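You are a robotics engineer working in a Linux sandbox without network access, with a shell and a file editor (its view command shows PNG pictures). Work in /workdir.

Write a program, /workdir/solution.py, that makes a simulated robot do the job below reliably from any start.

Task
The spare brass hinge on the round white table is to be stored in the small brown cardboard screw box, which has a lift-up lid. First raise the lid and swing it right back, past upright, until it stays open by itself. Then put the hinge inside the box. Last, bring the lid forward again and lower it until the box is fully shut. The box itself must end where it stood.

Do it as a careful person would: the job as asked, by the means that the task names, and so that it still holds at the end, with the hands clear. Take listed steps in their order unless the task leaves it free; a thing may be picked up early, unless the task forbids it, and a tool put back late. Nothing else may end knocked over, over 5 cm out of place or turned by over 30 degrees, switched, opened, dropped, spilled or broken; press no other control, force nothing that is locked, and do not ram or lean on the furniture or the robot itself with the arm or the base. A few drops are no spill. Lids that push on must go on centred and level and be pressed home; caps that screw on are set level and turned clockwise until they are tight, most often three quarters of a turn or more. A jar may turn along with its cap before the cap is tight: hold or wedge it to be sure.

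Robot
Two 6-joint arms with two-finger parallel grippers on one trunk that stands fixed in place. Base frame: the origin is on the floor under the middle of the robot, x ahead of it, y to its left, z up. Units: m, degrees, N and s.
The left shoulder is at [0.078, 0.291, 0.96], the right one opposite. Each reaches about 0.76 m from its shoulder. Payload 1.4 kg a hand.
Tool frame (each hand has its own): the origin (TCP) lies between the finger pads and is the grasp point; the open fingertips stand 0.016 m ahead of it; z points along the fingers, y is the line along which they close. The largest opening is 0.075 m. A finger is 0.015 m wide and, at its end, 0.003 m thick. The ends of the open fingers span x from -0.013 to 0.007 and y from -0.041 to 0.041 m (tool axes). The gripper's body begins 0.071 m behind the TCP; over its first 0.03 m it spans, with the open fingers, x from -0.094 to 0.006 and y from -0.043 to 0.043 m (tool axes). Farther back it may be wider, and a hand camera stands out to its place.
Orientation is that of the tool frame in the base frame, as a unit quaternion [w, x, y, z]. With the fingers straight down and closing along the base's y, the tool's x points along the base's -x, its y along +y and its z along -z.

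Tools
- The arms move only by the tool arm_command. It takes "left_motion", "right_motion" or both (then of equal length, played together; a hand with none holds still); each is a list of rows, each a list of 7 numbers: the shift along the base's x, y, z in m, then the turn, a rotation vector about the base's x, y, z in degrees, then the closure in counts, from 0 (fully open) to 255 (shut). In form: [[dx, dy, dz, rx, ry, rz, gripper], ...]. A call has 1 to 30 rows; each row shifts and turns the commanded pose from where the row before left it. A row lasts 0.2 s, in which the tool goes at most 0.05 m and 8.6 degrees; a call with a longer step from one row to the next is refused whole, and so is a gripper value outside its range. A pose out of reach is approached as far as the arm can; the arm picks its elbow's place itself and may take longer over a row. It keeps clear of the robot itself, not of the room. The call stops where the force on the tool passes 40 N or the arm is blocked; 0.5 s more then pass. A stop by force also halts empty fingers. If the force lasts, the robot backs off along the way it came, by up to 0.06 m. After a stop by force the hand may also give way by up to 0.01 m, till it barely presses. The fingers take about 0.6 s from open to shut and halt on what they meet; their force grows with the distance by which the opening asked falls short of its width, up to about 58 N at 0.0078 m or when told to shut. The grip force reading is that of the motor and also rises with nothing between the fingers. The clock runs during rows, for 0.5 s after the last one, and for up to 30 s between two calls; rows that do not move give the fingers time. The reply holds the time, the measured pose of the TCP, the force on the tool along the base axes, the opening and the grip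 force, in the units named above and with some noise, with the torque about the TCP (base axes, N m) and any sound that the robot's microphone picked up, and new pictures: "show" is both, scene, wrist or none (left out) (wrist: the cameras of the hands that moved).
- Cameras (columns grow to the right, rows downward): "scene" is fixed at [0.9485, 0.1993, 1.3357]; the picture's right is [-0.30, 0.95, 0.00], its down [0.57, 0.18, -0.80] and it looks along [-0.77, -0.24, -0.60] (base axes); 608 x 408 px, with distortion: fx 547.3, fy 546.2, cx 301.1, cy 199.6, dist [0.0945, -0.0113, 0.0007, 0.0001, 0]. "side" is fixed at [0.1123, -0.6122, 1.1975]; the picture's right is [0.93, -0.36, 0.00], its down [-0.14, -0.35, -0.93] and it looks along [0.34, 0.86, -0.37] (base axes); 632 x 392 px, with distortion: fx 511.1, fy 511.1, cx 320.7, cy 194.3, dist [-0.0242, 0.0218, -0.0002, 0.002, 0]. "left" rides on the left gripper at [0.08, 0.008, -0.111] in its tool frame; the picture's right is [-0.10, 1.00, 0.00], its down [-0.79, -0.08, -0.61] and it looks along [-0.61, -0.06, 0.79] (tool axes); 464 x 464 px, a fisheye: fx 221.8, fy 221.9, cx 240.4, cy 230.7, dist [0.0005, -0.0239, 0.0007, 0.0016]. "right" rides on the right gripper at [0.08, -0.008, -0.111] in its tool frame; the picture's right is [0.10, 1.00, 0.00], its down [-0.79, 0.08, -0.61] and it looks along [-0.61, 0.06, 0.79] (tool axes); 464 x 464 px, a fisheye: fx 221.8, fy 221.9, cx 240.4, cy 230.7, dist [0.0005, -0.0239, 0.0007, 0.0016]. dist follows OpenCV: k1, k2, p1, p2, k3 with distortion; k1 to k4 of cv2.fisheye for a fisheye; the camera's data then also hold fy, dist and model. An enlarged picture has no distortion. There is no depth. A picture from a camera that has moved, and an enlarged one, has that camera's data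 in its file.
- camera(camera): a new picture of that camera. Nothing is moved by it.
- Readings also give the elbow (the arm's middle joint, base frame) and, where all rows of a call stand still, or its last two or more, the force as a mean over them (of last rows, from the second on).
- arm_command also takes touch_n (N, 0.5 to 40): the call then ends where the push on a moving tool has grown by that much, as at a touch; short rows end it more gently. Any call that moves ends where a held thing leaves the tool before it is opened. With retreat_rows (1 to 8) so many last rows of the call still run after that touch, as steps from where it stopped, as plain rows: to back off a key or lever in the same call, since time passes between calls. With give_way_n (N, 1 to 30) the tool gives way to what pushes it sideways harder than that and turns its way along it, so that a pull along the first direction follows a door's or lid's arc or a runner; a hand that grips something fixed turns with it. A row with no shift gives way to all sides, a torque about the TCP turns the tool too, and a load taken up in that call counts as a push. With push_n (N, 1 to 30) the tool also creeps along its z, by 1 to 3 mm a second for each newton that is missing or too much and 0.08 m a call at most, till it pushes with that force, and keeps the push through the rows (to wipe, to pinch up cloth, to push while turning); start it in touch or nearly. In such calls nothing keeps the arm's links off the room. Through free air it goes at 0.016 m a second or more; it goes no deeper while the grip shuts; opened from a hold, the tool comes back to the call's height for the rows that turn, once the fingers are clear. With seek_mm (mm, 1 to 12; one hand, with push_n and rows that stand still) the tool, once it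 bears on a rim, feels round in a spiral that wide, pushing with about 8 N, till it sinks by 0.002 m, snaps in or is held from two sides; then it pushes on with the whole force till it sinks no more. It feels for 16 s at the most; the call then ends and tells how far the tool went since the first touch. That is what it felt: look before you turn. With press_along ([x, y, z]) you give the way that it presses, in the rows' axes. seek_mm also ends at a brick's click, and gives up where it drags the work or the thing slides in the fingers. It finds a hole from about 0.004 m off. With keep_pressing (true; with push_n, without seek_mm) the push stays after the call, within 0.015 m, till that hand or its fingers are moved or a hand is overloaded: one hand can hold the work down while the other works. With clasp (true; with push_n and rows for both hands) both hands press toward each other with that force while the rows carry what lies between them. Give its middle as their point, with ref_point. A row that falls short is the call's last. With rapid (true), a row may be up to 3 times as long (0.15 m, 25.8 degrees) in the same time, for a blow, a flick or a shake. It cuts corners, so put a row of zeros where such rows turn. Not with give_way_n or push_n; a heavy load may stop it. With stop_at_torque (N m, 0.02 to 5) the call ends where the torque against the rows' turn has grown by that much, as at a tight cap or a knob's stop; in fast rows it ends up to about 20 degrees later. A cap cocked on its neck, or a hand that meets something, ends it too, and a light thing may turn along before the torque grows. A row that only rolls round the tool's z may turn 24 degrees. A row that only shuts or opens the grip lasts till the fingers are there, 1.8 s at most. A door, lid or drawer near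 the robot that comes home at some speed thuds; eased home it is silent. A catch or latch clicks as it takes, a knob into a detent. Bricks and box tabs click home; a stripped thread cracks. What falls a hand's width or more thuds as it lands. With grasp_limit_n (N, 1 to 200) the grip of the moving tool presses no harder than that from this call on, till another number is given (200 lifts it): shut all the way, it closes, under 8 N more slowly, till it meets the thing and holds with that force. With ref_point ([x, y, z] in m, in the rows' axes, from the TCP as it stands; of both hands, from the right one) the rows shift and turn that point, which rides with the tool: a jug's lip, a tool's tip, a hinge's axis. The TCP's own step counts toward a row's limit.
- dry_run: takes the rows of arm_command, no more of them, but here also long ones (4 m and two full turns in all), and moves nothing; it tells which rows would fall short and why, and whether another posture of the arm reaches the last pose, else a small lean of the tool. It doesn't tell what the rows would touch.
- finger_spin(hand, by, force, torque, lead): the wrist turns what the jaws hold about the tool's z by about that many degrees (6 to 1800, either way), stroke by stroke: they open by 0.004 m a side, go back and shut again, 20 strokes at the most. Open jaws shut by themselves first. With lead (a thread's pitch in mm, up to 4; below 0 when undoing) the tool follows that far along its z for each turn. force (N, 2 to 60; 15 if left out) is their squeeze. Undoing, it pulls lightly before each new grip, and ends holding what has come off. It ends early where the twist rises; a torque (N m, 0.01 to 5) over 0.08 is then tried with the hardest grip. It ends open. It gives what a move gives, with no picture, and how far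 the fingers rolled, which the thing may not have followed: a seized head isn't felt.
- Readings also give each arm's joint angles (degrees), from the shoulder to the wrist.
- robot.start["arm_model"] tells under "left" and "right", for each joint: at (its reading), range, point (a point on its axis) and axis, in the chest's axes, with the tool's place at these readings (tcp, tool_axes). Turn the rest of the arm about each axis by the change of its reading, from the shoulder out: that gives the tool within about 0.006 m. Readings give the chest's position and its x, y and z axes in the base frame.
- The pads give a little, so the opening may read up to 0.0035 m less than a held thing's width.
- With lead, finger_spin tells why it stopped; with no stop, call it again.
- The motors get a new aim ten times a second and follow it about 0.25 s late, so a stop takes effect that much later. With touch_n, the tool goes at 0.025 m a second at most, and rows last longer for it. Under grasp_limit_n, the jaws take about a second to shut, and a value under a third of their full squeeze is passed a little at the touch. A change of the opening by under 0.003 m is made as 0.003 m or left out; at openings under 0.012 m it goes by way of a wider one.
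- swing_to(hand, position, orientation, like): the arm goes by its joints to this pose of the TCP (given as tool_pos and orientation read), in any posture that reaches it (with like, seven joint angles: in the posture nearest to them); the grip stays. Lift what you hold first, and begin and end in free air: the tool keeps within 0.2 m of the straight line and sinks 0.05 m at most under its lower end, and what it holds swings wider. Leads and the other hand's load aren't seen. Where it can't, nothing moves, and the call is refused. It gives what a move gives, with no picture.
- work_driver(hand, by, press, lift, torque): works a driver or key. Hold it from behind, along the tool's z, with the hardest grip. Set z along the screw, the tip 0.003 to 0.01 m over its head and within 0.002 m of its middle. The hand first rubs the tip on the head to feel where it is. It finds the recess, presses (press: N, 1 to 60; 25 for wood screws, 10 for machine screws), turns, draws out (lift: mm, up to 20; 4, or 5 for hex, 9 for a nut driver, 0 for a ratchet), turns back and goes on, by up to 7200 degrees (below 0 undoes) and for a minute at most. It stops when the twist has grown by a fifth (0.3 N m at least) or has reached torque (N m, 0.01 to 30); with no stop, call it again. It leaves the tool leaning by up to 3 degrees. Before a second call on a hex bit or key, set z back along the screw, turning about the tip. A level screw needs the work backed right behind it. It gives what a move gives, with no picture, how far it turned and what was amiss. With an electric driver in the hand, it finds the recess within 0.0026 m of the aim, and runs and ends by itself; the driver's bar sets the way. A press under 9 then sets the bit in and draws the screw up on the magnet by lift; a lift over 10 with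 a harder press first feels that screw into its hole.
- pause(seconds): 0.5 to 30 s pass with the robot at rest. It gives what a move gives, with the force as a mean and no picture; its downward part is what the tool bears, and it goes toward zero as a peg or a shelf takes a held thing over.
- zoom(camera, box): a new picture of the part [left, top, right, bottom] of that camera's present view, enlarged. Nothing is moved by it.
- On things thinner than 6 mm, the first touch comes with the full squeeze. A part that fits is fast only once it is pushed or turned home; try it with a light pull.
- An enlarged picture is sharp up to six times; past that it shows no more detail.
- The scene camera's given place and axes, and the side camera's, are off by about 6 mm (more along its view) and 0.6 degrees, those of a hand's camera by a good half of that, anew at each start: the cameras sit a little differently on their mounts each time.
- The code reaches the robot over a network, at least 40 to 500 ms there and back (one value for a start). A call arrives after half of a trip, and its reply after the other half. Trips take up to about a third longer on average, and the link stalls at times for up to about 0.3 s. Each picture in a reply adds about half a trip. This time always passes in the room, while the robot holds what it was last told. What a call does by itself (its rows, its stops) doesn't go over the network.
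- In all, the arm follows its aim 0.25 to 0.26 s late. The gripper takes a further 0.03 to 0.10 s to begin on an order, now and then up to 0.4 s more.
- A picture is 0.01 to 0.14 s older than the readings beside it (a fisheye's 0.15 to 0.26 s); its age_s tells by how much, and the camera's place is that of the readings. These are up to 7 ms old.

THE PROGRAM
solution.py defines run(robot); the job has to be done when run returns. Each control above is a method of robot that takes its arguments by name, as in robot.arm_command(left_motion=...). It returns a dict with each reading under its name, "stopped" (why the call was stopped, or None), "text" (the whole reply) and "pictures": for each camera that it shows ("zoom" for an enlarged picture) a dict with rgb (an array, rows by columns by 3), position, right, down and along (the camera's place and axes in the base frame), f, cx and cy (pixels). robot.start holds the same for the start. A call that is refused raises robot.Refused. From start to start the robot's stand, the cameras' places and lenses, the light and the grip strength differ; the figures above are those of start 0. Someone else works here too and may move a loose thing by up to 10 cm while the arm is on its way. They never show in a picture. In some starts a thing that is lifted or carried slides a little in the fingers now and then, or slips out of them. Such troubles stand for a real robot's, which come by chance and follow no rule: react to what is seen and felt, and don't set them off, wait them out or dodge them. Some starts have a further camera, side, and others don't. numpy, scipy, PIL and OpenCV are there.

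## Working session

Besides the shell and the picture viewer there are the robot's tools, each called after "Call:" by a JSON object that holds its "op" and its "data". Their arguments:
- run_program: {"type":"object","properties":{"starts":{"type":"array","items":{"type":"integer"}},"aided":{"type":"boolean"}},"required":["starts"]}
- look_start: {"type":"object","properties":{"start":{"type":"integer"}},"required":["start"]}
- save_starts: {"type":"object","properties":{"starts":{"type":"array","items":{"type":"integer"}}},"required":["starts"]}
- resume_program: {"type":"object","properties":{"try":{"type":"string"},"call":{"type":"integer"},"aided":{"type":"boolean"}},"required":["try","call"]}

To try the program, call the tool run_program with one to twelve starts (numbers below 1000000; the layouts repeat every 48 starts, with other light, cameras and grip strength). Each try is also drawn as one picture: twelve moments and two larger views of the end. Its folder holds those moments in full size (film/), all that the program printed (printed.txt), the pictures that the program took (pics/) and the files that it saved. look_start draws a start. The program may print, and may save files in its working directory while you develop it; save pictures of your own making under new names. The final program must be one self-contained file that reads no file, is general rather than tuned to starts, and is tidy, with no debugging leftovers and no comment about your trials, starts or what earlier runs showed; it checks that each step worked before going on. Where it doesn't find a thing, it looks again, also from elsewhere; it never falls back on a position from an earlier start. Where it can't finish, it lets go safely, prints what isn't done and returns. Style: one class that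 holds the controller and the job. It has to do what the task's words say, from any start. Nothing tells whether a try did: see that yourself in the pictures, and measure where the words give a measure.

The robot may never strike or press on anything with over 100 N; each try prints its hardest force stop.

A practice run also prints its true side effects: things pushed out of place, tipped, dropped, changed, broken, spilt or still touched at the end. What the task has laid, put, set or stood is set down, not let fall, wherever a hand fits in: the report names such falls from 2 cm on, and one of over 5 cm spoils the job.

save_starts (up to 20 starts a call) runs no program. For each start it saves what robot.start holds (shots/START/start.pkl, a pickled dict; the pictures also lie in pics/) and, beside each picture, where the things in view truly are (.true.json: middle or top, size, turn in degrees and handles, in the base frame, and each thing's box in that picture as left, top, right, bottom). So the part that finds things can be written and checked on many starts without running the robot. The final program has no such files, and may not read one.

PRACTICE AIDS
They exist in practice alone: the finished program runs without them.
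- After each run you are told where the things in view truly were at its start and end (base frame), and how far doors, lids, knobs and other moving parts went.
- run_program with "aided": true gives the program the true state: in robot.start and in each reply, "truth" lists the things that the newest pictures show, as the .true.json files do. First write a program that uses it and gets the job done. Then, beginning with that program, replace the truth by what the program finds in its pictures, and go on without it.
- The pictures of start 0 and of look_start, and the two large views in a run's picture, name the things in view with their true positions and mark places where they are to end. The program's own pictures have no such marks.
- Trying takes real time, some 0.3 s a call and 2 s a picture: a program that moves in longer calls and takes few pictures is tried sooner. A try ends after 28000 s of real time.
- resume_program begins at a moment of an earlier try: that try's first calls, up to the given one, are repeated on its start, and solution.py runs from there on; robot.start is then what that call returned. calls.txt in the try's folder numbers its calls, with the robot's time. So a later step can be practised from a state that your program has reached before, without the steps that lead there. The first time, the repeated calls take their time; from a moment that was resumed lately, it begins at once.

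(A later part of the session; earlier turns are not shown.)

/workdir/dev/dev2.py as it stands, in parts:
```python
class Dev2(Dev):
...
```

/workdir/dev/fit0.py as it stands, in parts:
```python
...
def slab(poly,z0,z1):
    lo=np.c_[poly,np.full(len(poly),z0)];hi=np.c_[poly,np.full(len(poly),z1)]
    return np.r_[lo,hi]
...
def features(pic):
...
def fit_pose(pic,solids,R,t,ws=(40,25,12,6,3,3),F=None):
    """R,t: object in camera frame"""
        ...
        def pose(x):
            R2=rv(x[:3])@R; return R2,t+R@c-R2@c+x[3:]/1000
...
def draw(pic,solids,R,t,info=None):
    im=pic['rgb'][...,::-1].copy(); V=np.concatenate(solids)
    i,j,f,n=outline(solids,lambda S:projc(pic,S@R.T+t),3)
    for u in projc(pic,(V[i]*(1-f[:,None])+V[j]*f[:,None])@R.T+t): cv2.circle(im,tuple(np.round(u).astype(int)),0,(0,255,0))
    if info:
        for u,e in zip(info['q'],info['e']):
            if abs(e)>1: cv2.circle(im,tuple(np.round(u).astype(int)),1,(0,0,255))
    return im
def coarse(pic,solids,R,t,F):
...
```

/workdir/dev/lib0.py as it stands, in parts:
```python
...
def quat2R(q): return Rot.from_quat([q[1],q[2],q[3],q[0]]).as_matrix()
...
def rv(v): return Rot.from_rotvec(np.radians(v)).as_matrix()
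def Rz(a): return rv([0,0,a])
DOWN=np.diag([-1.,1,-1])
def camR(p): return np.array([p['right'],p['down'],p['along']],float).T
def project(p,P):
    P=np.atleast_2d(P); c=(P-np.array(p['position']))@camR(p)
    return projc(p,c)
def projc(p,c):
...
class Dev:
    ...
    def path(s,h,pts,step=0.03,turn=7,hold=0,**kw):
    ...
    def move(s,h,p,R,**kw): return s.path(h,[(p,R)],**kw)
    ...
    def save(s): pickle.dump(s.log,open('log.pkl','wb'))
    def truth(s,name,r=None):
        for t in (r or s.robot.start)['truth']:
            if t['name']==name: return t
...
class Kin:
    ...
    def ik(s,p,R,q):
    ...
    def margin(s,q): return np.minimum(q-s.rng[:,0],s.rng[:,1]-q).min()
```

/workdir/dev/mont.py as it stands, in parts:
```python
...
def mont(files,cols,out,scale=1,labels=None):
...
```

View /workdir/pics/m0.png

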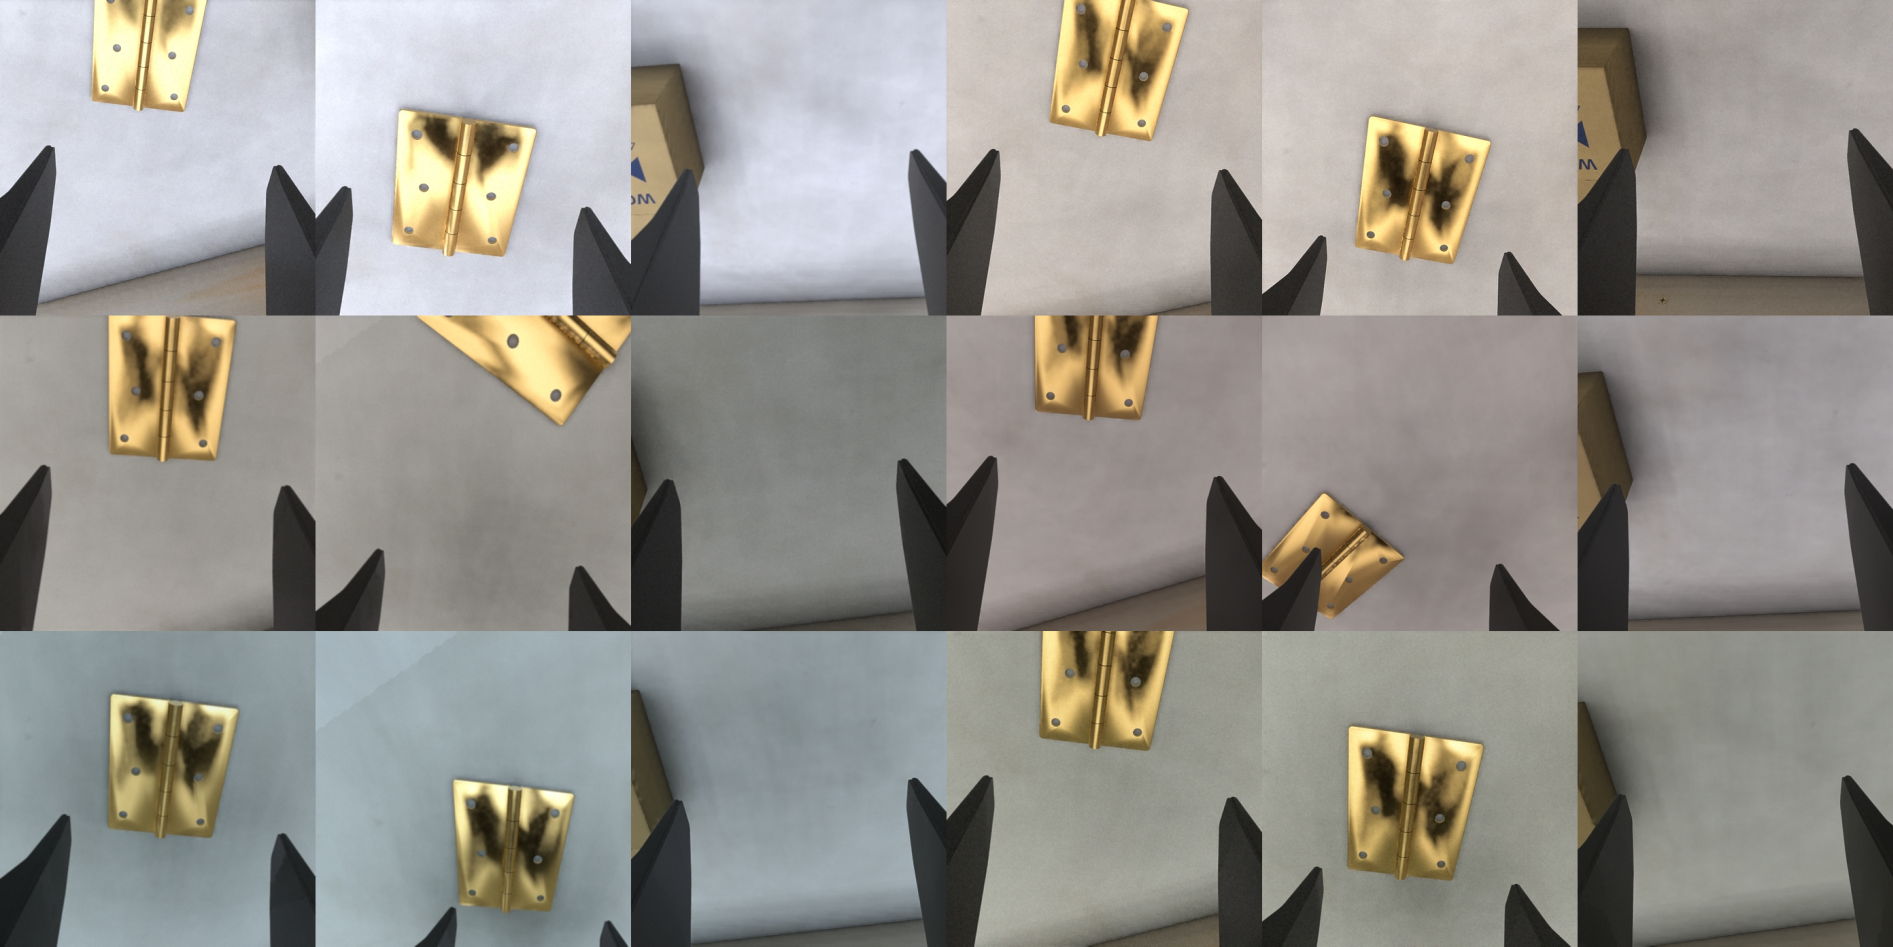

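```bash
cd /workdir; cat >> dev/fit0.py <<'E'
HD=dict(l=.038,w=.0305,t=.002,r=.0035,kz=.0035,kl=.038,c=.002)
def hinge_solids(D=HD):
    l,w,c=D['l'],D['w'],D['c']*0.6
    poly=np.array([[l-c,w],[l,w-c],[l,c-w],[l-c,-w],[c-l,-w],[-l,c-w],[-l,w-c],[c-l,w]])
    a=np.radians(np.arange(0,360,45)); ring=np.c_[np.cos(a),np.sin(a)]*D['r']+[0,D['kz']]
    return [slab(poly,0,D['t']),slab(ring,-D['kl'],D['kl'])[:,[2,0,1]]]
def tip_pixels(pic,tp,tR,gap=.075,TIP=np.array([.006,.0015,.015])):
    im=pic['rgb'].astype(np.float32); v=cv2.GaussianBlur(im.max(2),(0,0),0.8)
    P=tp+np.array([[TIP[0],s*(gap/2+TIP[1]),TIP[2]] for s in(-1,1)])@tR.T
    uv=project(pic,P); e=uv[1]-uv[0]; mm=np.linalg.norm(e)/(gap+2*TIP[1])/1000; e/=np.linalg.norm(e); up=np.array([e[1],-e[0]])
    out=[]
    for u in uv:
        a=np.arange(-14,14,.1);b=np.arange(14,-20,-.1)
        G=u+mm*(a[None,:,None]*e+b[:,None,None]*up)
        W=cv2.remap(v,G[...,0].astype(np.float32),G[...,1].astype(np.float32),cv2.INTER_LINEAR,borderMode=cv2.BORDER_REPLICATE)
        lo,hi=np.percentile(W[-40:],10),np.percentile(W[:150],60)
        n,lab=cv2.connectedComponents((W<(lo+hi)/2).astype(np.uint8))
        k=np.bincount(lab[-1][lab[-1]>0]).argmax(); m=lab==k
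        r=np.flatnonzero(m.sum(1)>=5)[0]; c=np.flatnonzero(m[r+12])
        out.append((u+mm*(a[c].mean()*e+b[r]*up),len(c)/10,m[r+50].sum()/10,hi/lo))
    return out
E
cat > dev/a4.py <<'E'
exec(open('dev/lib0.py').read());exec(open('dev/fit0.py').read())
import glob,sys
np.set_printoptions(suppress=True,linewidth=200,precision=2)
A=[]
for f in sorted(glob.glob('runs/007_*/log.pkl')):
    for l in pickle.load(open(f,'rb')):
        if l['tag']!='tips':continue
        h=l['cam'];p=l['pic'];tp=np.array(l['read'][h+'_tool_pos']);tR=quat2R(l['read'][h+'_orientation'])
        o=tip_pixels(p,tp,tR)
        rays=[tR.T@camR(p)@np.r_[(u[0]-[p['cx'],p['cy']])/p['f'],1] for u in o]
        c=tR.T@(p['position']-tp)
        def res(x): return np.concatenate([np.cross(r/np.linalg.norm(r),x/1000+[0,s*.039,0]-c)*1000 for r,s in zip(rays,(-1,1))])
        r=least_squares(res,[6,0,15.])
        print(f,h,c*1000,r.x,abs(r.fun).max().round(2),np.array([u[1:] for u in o]).ravel());A.append(r.x)
A=np.array(A);print(A.mean(0),A.std(0),np.median(A,0))
from scipy.sparse import lil_matrix
obs=[];ims=[]
for f in sorted(glob.glob('runs/007_*/log.pkl')):
    for l in pickle.load(open(f,'rb')):
        if l['tag']!='hinge' or '_start6' in f or '_start7' in f:continue
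        hg=[t for t in l['truth'] if t['name']=='hinge']
        if not hg: continue
        hg=hg[0]; H=Rz(hg['yaw']-90); c=np.array(hg['centre'])+H@[0,-.0135,-.003]
        p=l['pic'];C=camR(p);R=C.T@H;t=C.T@(c-p['position']);S=hinge_solids();F=features(p)
        try:
            R,t=coarse(p,S,R,t,F);R,t,info=fit_pose(p,S,R,t,F=F,ws=(20,10,5,3,3))
        except Exception as e: print(e);continue
        Ct=H@R.T;E=Ct@C.T
        print(f,l['cam'],round(info['good'],2),np.median(abs(info['e'])).round(2),(c-Ct@t-p['position'])*1000,np.degrees(Rot.from_matrix(E).as_rotvec()))
        if info['good']>.5: obs.append((l,R,t,info));ims.append(draw(p,S,R,t,info))
sys.path.insert(0,'dev');from mont import mont;mont(ims[:12],4,'pics/m0.png',.7)
keys=['w','t','r','kz','kl'];D=dict(HD)
def res(x):
    D2=dict(D)
    for k,v in zip(keys,x): D2[k]+=v/1000
    V=np.concatenate(hinge_solids(D2)); out=[]
    for m,(l,R,t,info) in enumerate(obs):
        y=x[6+6*m:12+6*m]; i,j,f=info['ijf']; P=V[i]*(1-f[:,None])+V[j]*f[:,None]
        out.append(((projc(l['pic'],P@(rv(y[:3])@R).T+t+y[3:]/1000)-info['q'])*info['n']).sum(1)+x[5])
    return np.r_[np.concatenate(out),x[:6]*0.5]
n=[len(o[3]['q']) for o in obs]; Sp=lil_matrix((sum(n)+6,6+6*len(obs)));Sp[:,:6]=1;a=0
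for m,k in enumerate(n): Sp[a:a+k,6+6*m:12+6*m]=1;a+=k
o=least_squares(res,np.zeros(6+6*len(obs)),jac_sparsity=Sp,loss='soft_l1',f_scale=0.3,x_scale='jac',max_nfev=40)
print(dict(zip(keys,o.x[:5]+[D[k]*1000 for k in keys])),o.x[5])
E
python3 dev/a4.py
```

```text
runs/007_start10/log.pkl right [  79.35   -7.5  -110.63] [ 9.51  0.31 11.27] 0.07 [3.8  7.   4.94 4.   8.1  3.78]
runs/007_start10/log.pkl left [  80.69    8.15 -109.87] [21.07 -1.16  4.88] 4.53 [6.6  7.2  2.98 3.7  7.2  4.87]
runs/007_start11/log.pkl right [  81.84   -9.22 -109.97] [ 9.27  0.   10.36] 0.09 [3.8  7.1  4.77 4.1  8.2  4.34]
runs/007_start11/log.pkl left [  80.38    7.37 -109.6 ] [16.14 -1.98 11.56] 6.08 [4.7  5.3  2.91 3.6  6.8  5.77]
runs/007_start12/log.pkl right [  77.5    -5.12 -111.85] [-2.69  3.06 12.22] 0.31 [3.7  6.9  4.66 3.7  7.6  4.  ]
runs/007_start12/log.pkl left [  80.39    7.57 -109.9 ] [16.98 -1.69 11.74] 5.27 [4.6  4.8  2.77 3.6  6.9  5.74]
runs/007_start13/log.pkl right [  78.7    -7.42 -110.16] [ 1.73  5.4  21.94] 0.1 [3.5  6.3  5.28 3.8  7.9  3.69]
runs/007_start13/log.pkl left [  78.45    6.75 -109.66] [19.22 -5.91  3.23] 6.68 [4.9  6.1  3.64 3.6  7.   5.55]
runs/007_start14/log.pkl right [  79.49   -6.78 -110.17] [-3.92  2.66 17.45] 0.1 [3.3  6.2  4.44 3.6  7.5  4.38]
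runs/007_start14/log.pkl left [  80.65    8.02 -109.72] [20.53 -1.6   6.03] 4.53 [5.1  6.4  2.92 3.7  7.1  5.69]
runs/007_start15/log.pkl right [  79.84   -6.82 -110.17] [ 3.03  1.2  19.84] 0.01 [3.6  6.8  4.95 3.8  7.6  4.09]
runs/007_start15/log.pkl left [  81.02    8.03 -109.77] [17.13 -5.41  5.1 ] 8.03 [ 9.4  10.2   3.07  3.5   6.2   4.97]
runs/007_start4/log.pkl right [  79.41   -5.94 -100.09] [ 5.86  0.28 27.99] 0.2 [3.5  6.7  5.77 3.7  7.5  5.37]
runs/007_start4/log.pkl left [  80.6     7.56 -109.5 ] [10.97  4.82 18.97] 7.47 [13.9  13.    3.22  3.5   6.9   4.88]
runs/007_start5/log.pkl right [  81.55   -8.4  -109.99] [ 3.4   0.49 18.01] 0.16 [3.6  6.7  5.32 3.8  7.7  4.47]
runs/007_start5/log.pkl left [  80.57    7.89 -102.34] [ 9.17  5.09 33.69] 2.62 [9.1  7.5  4.13 3.7  7.1  3.46]
runs/007_start6/log.pkl right [  81.29   -7.2  -110.44] [ 7.16  1.37 11.2 ] 0.01 [3.7  6.9  4.76 4.   8.   4.38]
runs/007_start6/log.pkl left [  80.56    7.17 -109.97] [21.02 -3.91  2.6 ] 5.56 [7.2  7.4  3.92 3.7  6.9  5.88]
runs/007_start7/log.pkl right [  79.79   -9.16 -110.32] [ 4.63 -0.85 20.78] 0.08 [3.6  6.7  4.93 3.7  7.7  4.68]
runs/007_start7/log.pkl left [  80.25    8.15 -109.49] [12.95  0.83 16.34] 6.88 [6.4  7.   2.92 3.8  7.   5.14]
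runs/007_start8/log.pkl right [  65.38   -1.62 -100.11] [  9.12 -10.54  11.52] 11.08 [13.3  13.6   1.11  4.    1.3   1.14]
runs/007_start8/log.pkl left [  79.97    8.01 -109.99] [21.19 -0.81  0.57] 6.14 [12.8   9.3   2.96  3.8   7.1   5.51]
runs/007_start9/log.pkl right [  81.91   -7.3  -110.2 ] [ 5.44  3.06 11.74] 0.23 [3.7  6.7  4.79 3.9  7.9  4.29]
runs/007_start9/log.pkl left [  79.94    7.49 -109.86] [11.71  1.57 19.47] 6.64 [5.9  5.4  3.06 3.7  7.   5.04]
[10.44 -0.16 13.69] [7.37 3.61 7.96] [ 9.39  0.3  11.74]
runs/007_start10/log.pkl right 0.97 0.2 [-3.12  2.1  -5.2 ] [-1.56 -0.82 -1.06]
runs/007_start10/log.pkl right 0.96 0.25 [-0.04  1.2  -3.54] [-1.36 -0.4  -1.01]
runs/007_start10/log.pkl scene 0.98 0.17 [-0.03 -1.85 -3.94] [ 0.01 -0.47 -0.27]
runs/007_start11/log.pkl right 0.88 0.13 [ -6.42   3.39 -10.04] [-0.77 -3.33  1.5 ]
runs/007_start11/log.pkl right 0.86 0.21 [-4.34  1.69 -9.03] [-0.42 -3.02  1.62]
runs/007_start11/log.pkl scene 0.83 0.3 [-17.2   -1.51  17.54] [-0.32 -1.48 -0.32]
runs/007_start12/log.pkl right 0.59 0.13 [  3.23 -27.95 -13.48] [0.48 9.21 4.8 ]
runs/007_start12/log.pkl right 0.83 0.23 [-2.08 -6.69 -0.64] [-0.27 -1.49  3.46]
runs/007_start12/log.pkl scene 0.67 0.4 [ 200.23   14.23 -115.06] [-0.7  17.46 -0.5 ]
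runs/007_start13/log.pkl right 0.86 0.18 [-14.     3.12   3.88] [-2.91 -0.59  3.19]
runs/007_start13/log.pkl right 0.87 0.35 [-13.49   3.89   2.71] [-3.37 -0.61  2.99]
runs/007_start13/log.pkl scene 0.89 0.21 [ 1.59 -3.08 10.76] [-0.54  0.18 -0.09]
runs/007_start14/log.pkl right 0.99 0.16 [-18.43   1.63  -1.35] [-0.56 -1.82 -1.53]
runs/007_start14/log.pkl right 0.99 0.16 [-15.3    0.8   -0.08] [-0.41 -1.35 -1.53]
runs/007_start14/log.pkl scene 0.74 0.29 [ -7.92   1.93 -32.3 ] [-0.28  1.79  0.43]
runs/007_start15/log.pkl right 0.9 0.1 [-7.95  0.71  2.83] [-2.07 -0.47 -0.59]
runs/007_start15/log.pkl right 0.84 0.13 [-5.14 -0.35  4.78] [-2.07  0.17 -0.58]
runs/007_start15/log.pkl scene 0.78 0.15 [17.45 -2.24 -0.86] [ 0.43  0.9  -0.51]
runs/007_start4/log.pkl right 0.84 0.12 [-9.33  5.    3.38] [ 1.64 -8.54  2.53]
runs/007_start4/log.pkl right 0.74 0.35 [-13.71   0.55  -8.77] [-0.63 -3.17  2.44]
runs/007_start4/log.pkl scene 0.9 0.22 [16.48 -8.49 -8.06] [ 0.15  1.19 -0.79]
runs/007_start5/log.pkl right 0.91 0.12 [-10.08   3.29   3.  ] [-1.74  1.01  5.17]
runs/007_start5/log.pkl right 0.85 0.13 [-7.61  2.08  4.61] [-1.45  1.5   5.2 ]
runs/007_start5/log.pkl scene 0.81 0.16 [ 15.68 -14.25  14.24] [1.11 0.62 0.02]
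runs/007_start8/log.pkl right 0.52 0.21 [16.86 -0.71  2.37] [-3.92  9.89  0.71]
runs/007_start8/log.pkl right 0.75 0.33 [ -1.4  -11.25   0.31] [-0.66  1.84  1.49]
runs/007_start8/log.pkl scene 0.92 0.11 [  0.49 -10.91  -1.01] [-0.26  0.07  0.37]
runs/007_start9/log.pkl right 0.97 0.19 [-0.94 10.87 -5.44] [ 0.05 -1.95 -5.43]
runs/007_start9/log.pkl right 0.96 0.22 [ 0.98  7.58 -3.86] [ 0.47 -1.71 -5.47]
runs/007_start9/log.pkl scene 0.83 0.18 [  7.95 -23.6  -17.6 ] [ 1.7   0.73 -0.43]
{'w': np.float64(30.41844604855955), 't': np.float64(-2.7117388562036684), 'r': np.float64(2.540528002549222), 'kz': np.float64(0.761682265054215), 'kl': np.float64(37.44421153294809)} 1.9228684532197322
```

```bash
cd /workdir; for s in 4 5 8; do echo start $s; cat runs/007_start$s/calls.txt | tr '\n' ';'; echo; for f in runs/007_start$s/pics/00[1-9]*.json runs/007_start$s/pics/01*.json; do python3 -c "
import json,sys; j=json.load(open('$f')); print('$f'[-14:],j['position'],j['along'],j['age_s'],j['f'])"; done; done
python3 -c "
import pickle,cv2,numpy as np
ims=[]
for s in (10,12,4):
    L=pickle.load(open(f'runs/007_start{s}/log.pkl','rb'));print([(l['read']['time_s'],l['read']['right_tool_pos'],l['read']['right_joint angles']) for l in L[:3:2]])
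    ims.append(cv2.resize(L[2]['pic']['rgb'][150:420,100:370,::-1],None,fx=2.4,fy=2.4,interpolation=cv2.INTER_NEAREST))
cv2.imwrite('pics/m1.png',np.hstack(ims))"
```

```text
start 4
1 2.2 s arm_command;2 2.4 s camera;3 2.6 s zoom;4 2.8 s camera;5 3.0 s zoom;6 4.5 s arm_command;7 4.7 s camera;8 4.9 s zoom;9 6.4 s arm_command;10 8.4 s arm_command;11 8.6 s camera;12 8.8 s zoom;13 9.0 s zoom;
002_right.json [0.4077, -0.0992, 0.9682] [0.6003, 0.052, -0.7982] 0.181 221.8
/003_zoom.json [0.4081, -0.0991, 0.9605] [0.5862, 0.0455, -0.8089] 0.167 638.7
004_right.json [0.4085, -0.0989, 0.958] [0.5853, 0.0451, -0.8096] 0.186 221.8
/005_zoom.json [0.4096, -0.0988, 0.958] [0.5929, 0.0486, -0.8038] 0.196 756.7
007_right.json [0.4093, -0.0986, 0.919] [0.6113, 0.0569, -0.7894] 0.186 221.8
/008_zoom.json [0.4085, -0.0985, 0.9182] [0.6078, 0.0556, -0.7922] 0.173 672.1
/012_left.json [0.2939, 0.1324, 0.9536] [0.572, 0.2443, -0.783] 0.241 221.8
/013_zoom.json [0.2939, 0.1324, 0.9536] [0.572, 0.2444, -0.783] 0.237 647.3
/014_zoom.json [0.9742, -0.0107, 1.3275] [-0.7931, 0.0329, -0.6082] 0.045 2184.2
start 5
1 2.4 s arm_command;2 2.5 s camera;3 2.6 s zoom;4 2.8 s camera;5 2.9 s zoom;6 4.4 s arm_command;7 4.5 s camera;8 4.6 s zoom;9 6.3 s arm_command;10 8.3 s arm_command;11 8.4 s camera;12 8.5 s zoom;13 8.7 s zoom;
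002_right.json [0.2411, -0.3093, 0.9532] [0.4813, -0.3872, -0.7864] 0.181 221.8
/003_zoom.json [0.2411, -0.3093, 0.9531] [0.4813, -0.3872, -0.7864] 0.197 652.8
004_right.json [0.2411, -0.3093, 0.9531] [0.4813, -0.3872, -0.7864] 0.18 221.8
/005_zoom.json [0.2411, -0.3093, 0.9531] [0.4813, -0.3872, -0.7864] 0.186 626.7
007_right.json [0.2426, -0.3101, 0.9037] [0.4826, -0.3883, -0.7851] 0.171 221.8
/008_zoom.json [0.2426, -0.3101, 0.9037] [0.4826, -0.3883, -0.7851] 0.187 530.5
/012_left.json [0.2971, -0.0401, 0.9447] [0.557, -0.1974, -0.8067] 0.223 221.8
/013_zoom.json [0.2972, -0.0398, 0.9403] [0.5503, -0.19, -0.8132] 0.205 635.0
/014_zoom.json [0.8192, -0.4053, 1.3329] [-0.7794, 0.2081, -0.591] 0.053 1894.7
start 8
1 2.8 s arm_command;2 3.3 s camera;3 4.0 s zoom;4 4.7 s camera;5 5.9 s zoom;6 7.9 s arm_command;7 8.3 s camera;8 9.0 s zoom;9 11.2 s arm_command;10 13.5 s arm_command;11 14.0 s camera;12 14.7 s zoom;13 15.3 s zoom;
002_right.json [0.4309, -0.0869, 0.9558] [0.7505, 0.1164, -0.6505] 0.192 221.8
/003_zoom.json [0.4411, -0.0824, 0.9507] [0.7928, 0.1355, -0.5942] 0.188 606.5
004_right.json [0.4397, -0.0829, 0.9435] [0.7789, 0.1288, -0.6138] 0.181 221.8
/005_zoom.json [0.4333, -0.085, 0.9191] [0.7275, 0.1032, -0.6783] 0.179 448.9
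008_right.json [0.4339, -0.0838, 0.8823] [0.743, 0.111, -0.6601] 0.197 221.8
/009_zoom.json [0.4328, -0.0843, 0.8812] [0.7381, 0.1089, -0.6658] 0.179 434.7
/013_left.json [0.2966, 0.1343, 0.9539] [0.5723, 0.2544, -0.7797] 0.21 221.8
/014_zoom.json [0.2966, 0.1343, 0.9539] [0.5722, 0.2544, -0.7797] 0.213 642.4
/015_zoom.json [0.2791, -0.5916, 1.2923] [0.1048, 0.8501, -0.516] 0.129 2289.4
[(2.4, [0.4184, -0.1391, 0.8427], [21.9, 40.8, 0.0, 80.7, 58.4, 90.4, 21.9]), (4.2, [0.4223, -0.1376, 0.7965], [21.9, 45.0, 0.0, 84.4, 49.8, 90.4, 21.9])]
[(2.2, [0.5074, -0.0846, 0.8611], [23.8, 70.1, 0.0, 21.1, 83.5, 90.4, 23.7]), (4.6, [0.4896, -0.095, 0.8001], [23.6, 68.8, 0.0, 38.4, 73.2, 90.4, 23.4])]
[(2.2, [0.4869, -0.0936, 0.8599], [23.8, 71.1, 0.0, 20.2, 89.1, 90.2, 23.7]), (4.5, [0.4896, -0.0923, 0.8094], [23.8, 67.9, 0.0, 38.0, 74.0, 90.2, 23.7])]
```

View /workdir/pics/m1.png

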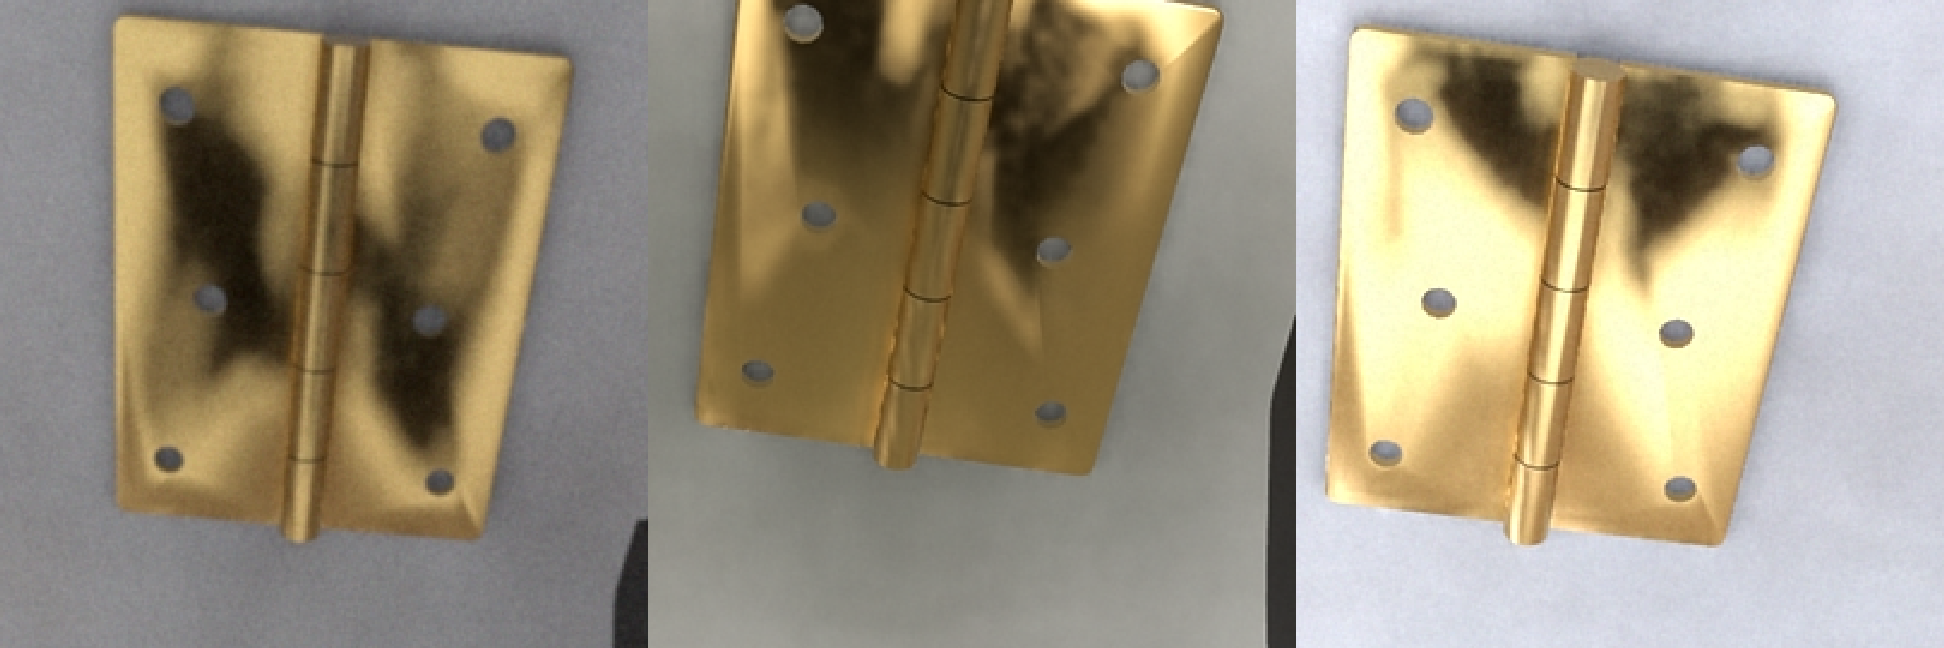

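```bash
cd /workdir; cat > dev/a5.py <<'E'
exec(open('dev/lib0.py').read());exec(open('dev/fit0.py').read())
np.set_printoptions(suppress=True,linewidth=200,precision=1)
start=pickle.load(open('shots/0/start.pkl','rb'))
K={h:Kin(start,h) for h in('left','right')}
def sol(h,p,R):
    k=K[h]; best=(-99,None)
    d=p-k.pt[0]; az=np.degrees(np.arctan2(d[1],d[0]))*k.ax[0][2]
    for j7 in(-90,0,90):
        q,e=k.ik(p,R,[az,45,70,50,90,j7])
        q=(q+180)%360-180
        if e<1e-3:
            m=min(k.margin(q),q[2]-20)
            if m>best[0]: best=(m,q)
    return best
if __name__=='__main__':
  for p in ([.52,-.09],[.57,-.09],[.62,-.09],[.59,-.02],[.47,-.09],[.32,-.13],[.305,-.36],[.21,-.36]):
    for yaw in(0,45,90,135):
        s=''
        for h in K:
            out=[]
            for tilt in(0,10,20,30):
                b=max((sol(h,np.r_[p,.738],Rz(y)@rv([0,t,0])@DOWN)+(y,t) for y in(yaw,yaw-180) for t in({tilt,-tilt})),key=lambda x:x[0])
                out.append('%4.0f(%4d,%3d)'%(b[0],b[2],b[3]) if b[0]>-20 else '      -       ')
            s+=h[0]+' '+' '.join(out)+' | '
        print(p,'%3d'%yaw,s)
E
time python3 dev/a5.py
cat > dev/a6.py <<'E'
exec(open('dev/lib0.py').read());exec(open('dev/fit0.py').read())
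import json,sys
sys.path.insert(0,'dev');from mont import mont
ims=[]
for st,c,fr,cam in((2,[.36,.02,.72],30,'scene'),(6,[.36,.02,.72],30,'scene'),(8,[.46,.07,.72],30,'scene'),(2,[.36,.02,.72],30,'side')):
    p=pickle.load(open(f'shots/{st}/start.pkl','rb'))['pictures'][cam]
    x,y=np.meshgrid(np.arange(.35,-.25,-.001),np.arange(.5,-.5,-.001),indexing='ij')
    P=np.c_[x.ravel(),y.ravel(),0*x.ravel()]@Rz(fr).T+c
    uv=project(p,P).reshape(*x.shape,2).astype(np.float32)
    im=cv2.remap(p['rgb'][...,::-1],uv[...,0],uv[...,1],cv2.INTER_LINEAR)
    for k in range(0,600,50): cv2.line(im,(0,k),(999,k),(0,0,255) if k==350 else (255,0,0),1)
    for k in range(0,1000,100): cv2.line(im,(k,0),(k,599),(0,0,255) if k==500 else (255,0,0),1)
    ims.append(im)
mont(ims,2,'pics/m0.png',0.8)
E
python3 dev/a6.py
```

```text
[0.52, -0.09]   0 l       -              -         -17(-180, 20)  -17(-180, 30) | r       -          32(   0,-10)   53(   0,-20)   66(   0,-30) | 
[0.52, -0.09]  45 l       -              -              -              -        | r       -          32(  45,-10)   54(  45,-20)   66(  45,-30) | 
[0.52, -0.09]  90 l       -              -          -6(  90, 20)   -6(  90, 30) | r   17(  90,  0)   33(  90,-10)   42(  90,-20)   50(  90,-30) | 
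[0.52, -0.09] 135 l       -              -              -          21( -45,-30) | r   20( -45,  0)   33( -45,-10)   40( -45,-20)   46( -45,-30) | 
[0.57, -0.09]   0 l       -              -              -              -        | r       -              -          28(   0,-20)   50(   0,-30) | 
[0.57, -0.09]  45 l       -              -              -              -        | r       -              -          28(  45,-20)   50(  45,-30) | 
[0.57, -0.09]  90 l       -              -              -              -        | r   -6( -90,  0)   13( -90, 10)   15( -90, 20)   20(  90,-30) | 
[0.57, -0.09] 135 l       -              -              -              -        | r   -4( 135,  0)   12( 135, 10)   15( 135, 20)   20( -45,-30) | 
[0.62, -0.09]   0 l       -              -              -              -        | r       -              -              -          22(   0,-30) | 
[0.62, -0.09]  45 l       -              -              -              -        | r       -              -              -          20(  45,-30) | 
[0.62, -0.09]  90 l       -              -              -              -        | r       -              -              -              -        | 
[0.62, -0.09] 135 l       -              -              -              -        | r       -              -              -              -        | 
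[0.59, -0.02]   0 l       -              -              -              -        | r       -              -              -          16(   0,-30) | 
[0.59, -0.02]  45 l       -              -              -              -        | r       -              -              -          22(  45,-30) | 
[0.59, -0.02]  90 l       -              -              -              -        | r       -              -              -              -        | 
[0.59, -0.02] 135 l       -              -              -              -        | r       -              -              -              -        | 
[0.47, -0.09]   0 l  -15(-180,  0)  -13(-180, 10)   -6(   0,-20)   32(   0,-30) | r   32(   0,  0)   50(   0,-10)   66(   0,-20)   72(   0,-30) | 
[0.47, -0.09]  45 l       -              -              -              -        | r   31(  45,  0)   50(  45,-10)   68(  45,-20)   70(  45,-30) | 
[0.47, -0.09]  90 l  -12(  90,  0)  -10(  90, 10)   -9(  90, 20)   30( -90,-30) | r   37(  90,  0)   46(  90,-10)   54(  90,-20)   53(  90,-30) | 
[0.47, -0.09] 135 l       -              -          17( -45,-20)   46( -45,-30) | r   38( -45,  0)   44( -45,-10)   45( -45,-20)   42( -45,-30) | 
[0.32, -0.13]   0 l   15(   0,  0)   35(   0,-10)   46(   0,-20)   56(   0,-30) | r   60(   0,  0)   50(   0,-10)   41(   0,-20)   33(   0,-30) | 
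[0.32, -0.13]  45 l   26(-135,  0)   33(-135,-10)   37(-135,-20)   38(-135,-30) | r   60(  45,  0)   50(  45,-10)   39(  45,-20)   29(  45,-30) | 
[0.32, -0.13]  90 l       -          34( -90,-10)   53( -90,-20)   65( -90,-30) | r   57(  90,  0)   53(  90, 10)   44(  90,-20)   39(  90,-30) | 
[0.32, -0.13] 135 l       -          34( -45,-10)   55( -45,-20)   67( -45,-30) | r   48( -45,  0)   52( -45, 10)   54( -45, 20)   47( -45, 30) | 
[0.305, -0.36]   0 l       -              -              -              -        | r   46(   0,  0)   55(   0, 10)   42(   0, 20)   30(   0, 30) | 
[0.305, -0.36]  45 l       -              -              -              -        | r   41(  45,  0)   48(  45, 10)   53(  45, 20)   43(  45, 30) | 
[0.305, -0.36]  90 l       -              -              -              -        | r   38( -90,  0)   43( -90, 10)   49( -90, 20)   53( -90, 30) | 
[0.305, -0.36] 135 l       -              -              -              -        | r   45( -45,  0)   54( -45, 10)   45( -45, 20)   33( -45, 30) | 
[0.21, -0.36]   0 l       -              -              -              -        | r   23(   0,  0)   32(   0, 10)   42(   0, 20)   46(   0, 30) | 
[0.21, -0.36]  45 l       -              -              -              -        | r   18(  45,  0)   24(  45, 10)   31(  45, 20)   39(  45, 30) | 
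[0.21, -0.36]  90 l       -              -              -              -        | r   18( -90,  0)   24( -90, 10)   31( -90, 20)   38( -90, 30) | 
[0.21, -0.36] 135 l       -              -              -              -        | r   23( -45,  0)   32( -45, 10)   42( -45, 20)   46( -45, 30) | 
real	0m15.002s
user	0m14.690s
sys	0m0.118s
```

View /workdir/pics/m0.png

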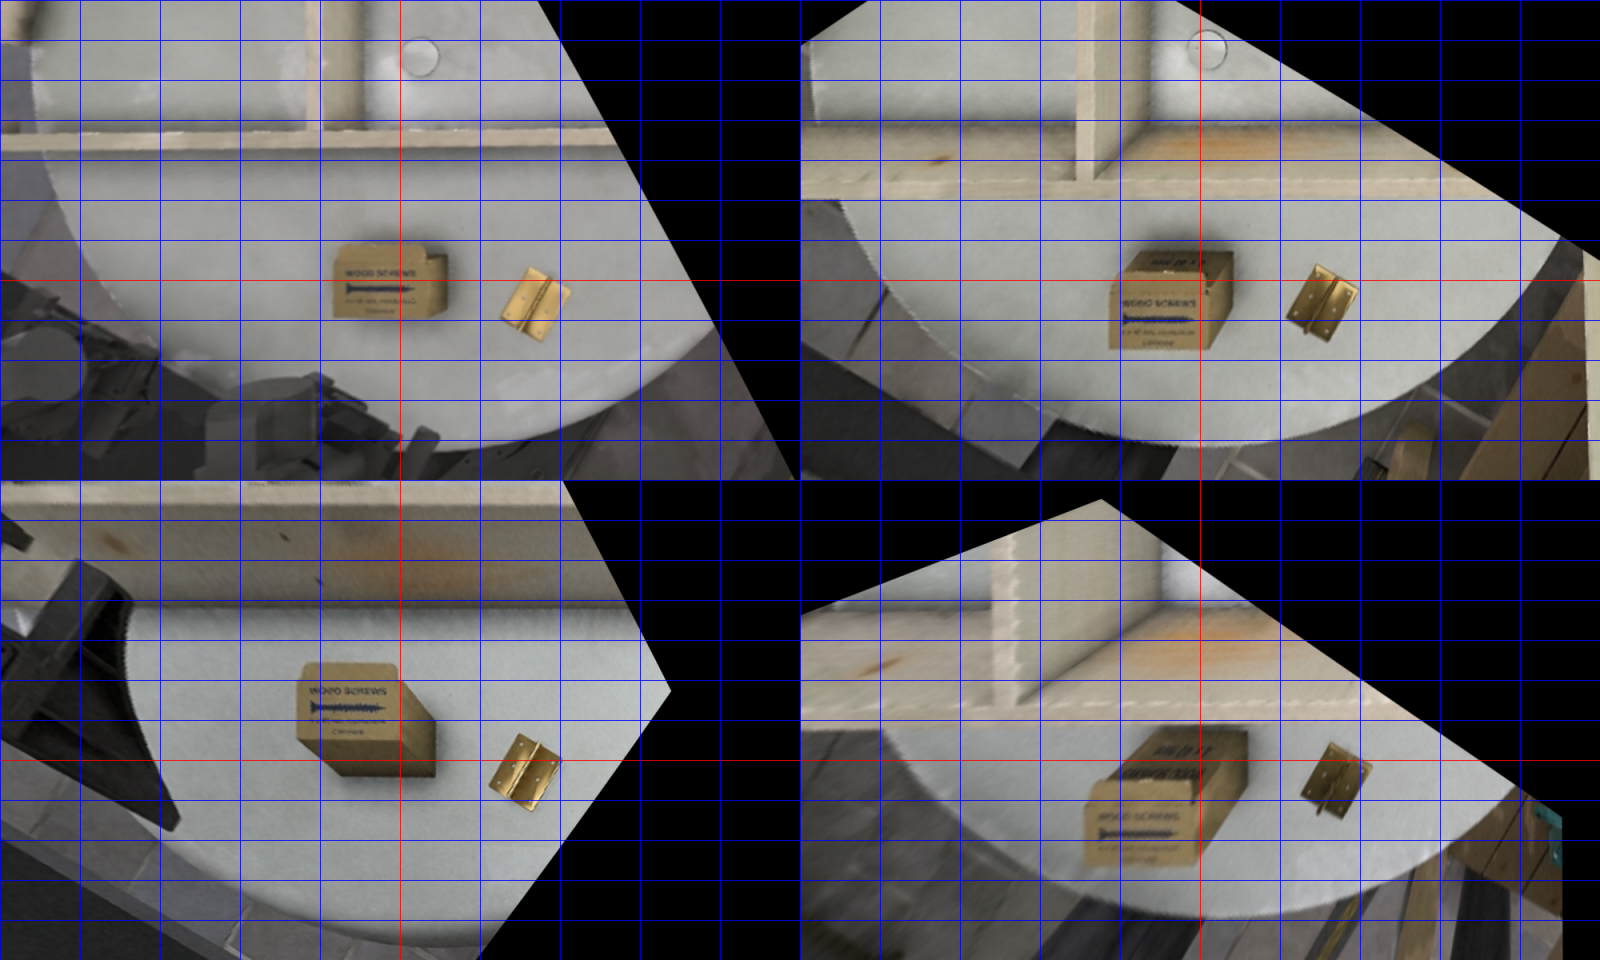

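```bash
cd /workdir; cat > dev/a7.py <<'E'
exec(open('dev/a5.py').read().split("if __name__")[0])
LAY=((0,[.46,.07,.72],30),(1,[.375,-.205,.72],-15),(2,[.36,.02,.72],30),(3,[.41,.07,.72],30))
for st,c,fr in LAY:
  B=Rz(fr);print('layout',st)
  for h in K:
    for yaw in(-90,90):
      s=''
      for roll in(0,8,15):
        for pitch in(0,-10,-20,-30):
          R=B@rv([0,-roll,0])@Rz(yaw)@rv([0,pitch,0])@DOWN
          m=[sol(h,np.array(c)+[0,0,z],R)[0] for z in(.03,.09)]
          s+=' %3.0f/%3.0f'%tuple(m) if min(m)>-30 else '    -   '
        s+=' |'
      print(' place',h[0],'%3d'%yaw,s)
  for h,sg in(('left',1),('right',-1)):
    for th in(65,75,85):
      s=''
      for roll in(0,20,40):
        R=B@rv([-th*sg,0,0])@Rz(-roll*sg)@DOWN
        m=[sol(h,np.array(c)+B@[x,.05*sg,z],R) for x,z in((.045,.05),(-.035,.13),(-.1,.09))]
        s+=' '.join('%3.0f'%a[0] for a in m)+' '+str(m[0][1])+' |'
      print(' lid',h[0],th,s)
E
time python3 dev/a7.py
```

```text
layout 0
 place l -90   30/ 20  47/ 38  63/ 53  72/ 69 |  38/ 28  55/ 45  71/ 61  68/ 71 |  44/ 34  61/ 51  73/ 67  64/ 66 |
 place l  90  -29/-29    -       -       -    |    -       -       -       -    |    -       -       -       -    |
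 place r -90     -       -       -       -    |  20/ 20  16/ 16  12/ 10    -    |  19/ 19  16/ 16  12/ 12   6/  6 |
 place r  90     -       -       -       -    |  18/  9  28/ 22  35/ 29  38/ 34 |  39/ 35  43/ 42  40/ 40  38/ 38 |
 lid l 65  38  35  21 [  1.8  51.8 120.1 -40.3  39.6  55.7] | 38  35  24 [  2.8  49.1 120.7 -39.1  40.4  36.8] | 39  35  23 [  4.2  46.5 122.3 -39.1  41.4  18.1] |
 lid l 75  25  20  -4 [  0.5  59.8 120.6 -62.5  33.7  66.3] | 27  23  -1 [  1.2  56.6 122.1 -61.4  34.3  46.9] | 27  25   1 [  2.3  53.7 124.4 -61.4  35.3  27.7] |
 lid l 85   1  -6 -27 [ -0.2  70.5 116.9 -87.5  30.2  81.3] |  1  -4 -25 [  0.2  67.2 119.4 -86.7  30.6  61.5] |  1  -2 -24 [  1.   64.1 122.5 -87.   31.3  41.7] |
 lid r 65 -99 -99  13 None |-99 -99  15 None |-99 -99  17 None |
 lid r 75 -99 -99  -7 None |-99 -99  -5 None |-99 -99  -2 None |
 lid r 85 -99 -99 -99 None |-99 -99 -99 None |-99 -99 -99 None |
layout 1
 place l -90     -       -       -       -    |    -       -       -     26/ 21 |    -       -     20/ 13  40/ 37 |
 place l  90     -       -       -       -    |    -       -       -       -    | -14/-14    -       -       -    |
 place r -90    3/  3  -2/ -2  -8/ -8 -14/-14 |   2/  2  -4/ -4 -11/-11 -18/-18 |   0/  0  -6/ -6 -14/-14 -22/-22 |
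 place r  90   58/ 46  55/ 53  50/ 53  45/ 48 |  55/ 55  48/ 51  42/ 45  37/ 40 |  49/ 52  42/ 45  35/ 39  31/ 34 |
 lid l 65  22  33  35 [36.4 83.5 41.6 16.9 32.5 42.9] | 24  33  36 [37.1 81.  43.7 16.4 32.9 23.9] | 29  34  37 [38.  77.1 49.1 13.9 33.4  5. ] |
 lid l 75  23  26  29 [35.5 84.5 49.5 -6.6 25.2 55.3] | 24  26  29 [36.  81.5 52.4 -7.1 25.6 35.9] | 24  27  30 [36.6 77.7 57.7 -9.3 26.1 16.8] |
 lid l 85  19  22  17 [ 35.   91.4  49.1 -36.2  20.6  76.5] | 19  22  18 [ 35.2  87.6  53.6 -37.   20.8  56.7] | 19  22  18 [ 35.6  83.3  59.8 -39.2  21.2  36.9] |
 lid r 65  23  24  24 [-19.3  53.5 104.   31.5  25.3 -10. ] | 23  23  24 [-18.3  50.3 106.2  30.5  25.2 -27.8] | 23  23  23 [-17.5  46.9 109.6  28.8  25.1 -45.9] |
 lid r 75  14  15  16 [-20.8  60.9  97.5  42.2  16.1 -21.4] | 14  14  15 [-20.3  57.6 100.1  41.1  15.9 -39.5] | 14  14  15 [-19.8  54.  103.8  39.5  15.7 -58. ] |
 lid r 85   6   8  10 [-21.6  74.9  81.   76.6   8.2 -52.8] |  6   8  10 [-21.4  71.6  84.   76.4   8.1 -72.2] |  6   8  10 [-21.4  68.   88.2  75.4   8.1 -91.9] |
layout 2
 place l -90   41/ 32  58/ 47  67/ 63  56/ 59 |  45/ 35  62/ 51  65/ 67  53/ 56 |  47/ 38  64/ 54  63/ 65  51/ 54 |
 place l  90     -       -       -       -    |    -       -       -       -    |    -       -       -       -    |
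 place r -90   17/ 17  13/ 13   8/  8   3/  3 |  16/ 16  12/ 12   7/  7   1/  1 |  16/ 16  11/ 11   6/  6  -1/ -1 |
 place r  90   41/ 32  47/ 37  44/ 41  41/ 41 |  51/ 45  48/ 48  44/ 44  41/ 41 |  52/ 52  48/ 48  45/ 45  41/ 41 |
 lid l 65  20  14  -3 [ 12.6  48.6 144.1 -68.1  48.1  65.3] | 22  15   4 [ 13.9  45.  144.7 -65.7  49.2  46.3] | 23  15   9 [ 15.8  41.7 145.9 -64.6  50.8  27.6] |
 lid l 75  -3  -5 -30 [ 11.1  60.5 142.7 -91.   43.3  73.5] | -1   0 -26 [ 12.1  56.6 144.3 -89.1  44.1  54. ] | -0   4 -22 [ 13.7  53.2 146.5 -88.5  45.6  34.8] |
 lid l 85 -25 -32 -50 [  10.3   73.3  137.2 -112.7   40.5   84.1] |-24 -28 -48 [  10.9   69.6  139.9 -111.8   41.1   64.2] |-24 -26 -47 [  12.1   66.5  142.8 -111.9   42.3   44.5] |
 lid r 65 -99  20  25 None |  8  20  25 [ 22.4  86.3  29.2  80.2  26.1 -37.4] | 14  22  25 [ 22.9  79.1  41.3  74.3  25.9 -56.3] |
 lid r 75 -99   5  18 None |-99   5  17 None |-99   6  17 None |
 lid r 85 -99 -28 -11 None |-99 -28 -11 None |-99 -27 -11 None |
layout 3
 place l -90   40/ 31  56/ 46  71/ 60  60/ 63 |  46/ 36  62/ 51  66/ 66  55/ 58 |  50/ 41  67/ 56  63/ 65  52/ 54 |
 place l  90     -       -       -       -    |    -       -       -       -    |    -       -       -       -    |
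 place r -90   16/ 16  13/ 13   9/  3    -    |  16/ 16  12/ 12   8/  8   2/  2 |  16/ 16  12/ 12   7/  7   1/  1 |
 place r  90   19/ 10  29/ 19  35/ 26  40/ 30 |  40/ 31  47/ 37  44/ 42  42/ 42 |  50/ 44  47/ 47  44/ 44  42/ 42 |
 lid l 65  38  23   8 [  2.1  48.3 133.  -50.1  39.8  56. ] | 39  23  13 [  3.3  45.3 133.7 -48.6  40.7  37.2] | 40  23  12 [  4.8  42.3 135.3 -48.4  41.9  18.7] |
 lid l 75  15  10 -19 [  0.6  58.1 132.9 -73.2  33.7  66.3] | 16  14 -15 [  1.4  54.6 134.5 -71.9  34.5  47. ] | 16  16 -13 [  2.7  51.5 136.8 -71.9  35.6  28. ] |
 lid l 85 -11 -19 -42 [ -0.2  70.4 128.4 -98.8  30.2  81.3] |-10 -16 -41 [  0.3  66.9 131.  -98.   30.6  61.5] |-10 -14 -40 [  1.1  63.8 134.1 -98.2  31.5  41.8] |
 lid r 65 -99  10  24 None |-99  12  24 None |-99  14  24 None |
 lid r 75 -99  -8  15 None |-99  -5  15 None |-99  -1  15 None |
 lid r 85 -99 -99 -20 None |-99 -99 -19 None |-99 -99 -18 None |
real	0m5.529s
user	0m5.445s
sys	0m0.076s
```

```bash
cd /workdir; cat > dev/e4.py <<'E'
def run(robot):
    np.set_printoptions(suppress=True,linewidth=200,precision=1)
    d=Dev2(robot); h='right'; K=d.kin[h]
    hg=d.truth('hinge'); H=Rz(hg['yaw']-90); c=np.array(hg['centre'])+H@[0,-.0135,-.003]
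    R=H@rv([0,-10,0])@DOWN
    p=c+[0,0,.08]
    def rep(tag):
        pm,Rm=d.pose(h); pc,Rc=d.cmd[h]
        qm=K.ik(pm,Rm,d.q(h))[0]; qc=K.ik(pc,Rc,qm)[0]
        print(tag,'cmd',(pc-p)*1000,'meas',(pm-p)*1000,'lag',np.round(qc-qm,2).tolist(),'F',d.last[h+'_wrist_force'])
    d.move(h,p,R); rep('arrive')
    d.last=robot.pause(seconds=1); rep('pause')
    for ax in range(3):
        x=p.copy()
        for s in [2]*6+[-2]*10+[4]*2:
            x[ax]+=s/1000; d.move(h,x,R); rep(ax)
        d.move(h,p,R); rep('back')
    r=robot.arm_command(right_motion=[[0.02,0.01,0.01,0,0,0,0]]*12); print(r['text'],r.keys())
    d.save()
E
cat dev/lib0.py dev/fit0.py dev/dev2.py dev/e4.py > solution.py
```

```text
(no output)
```

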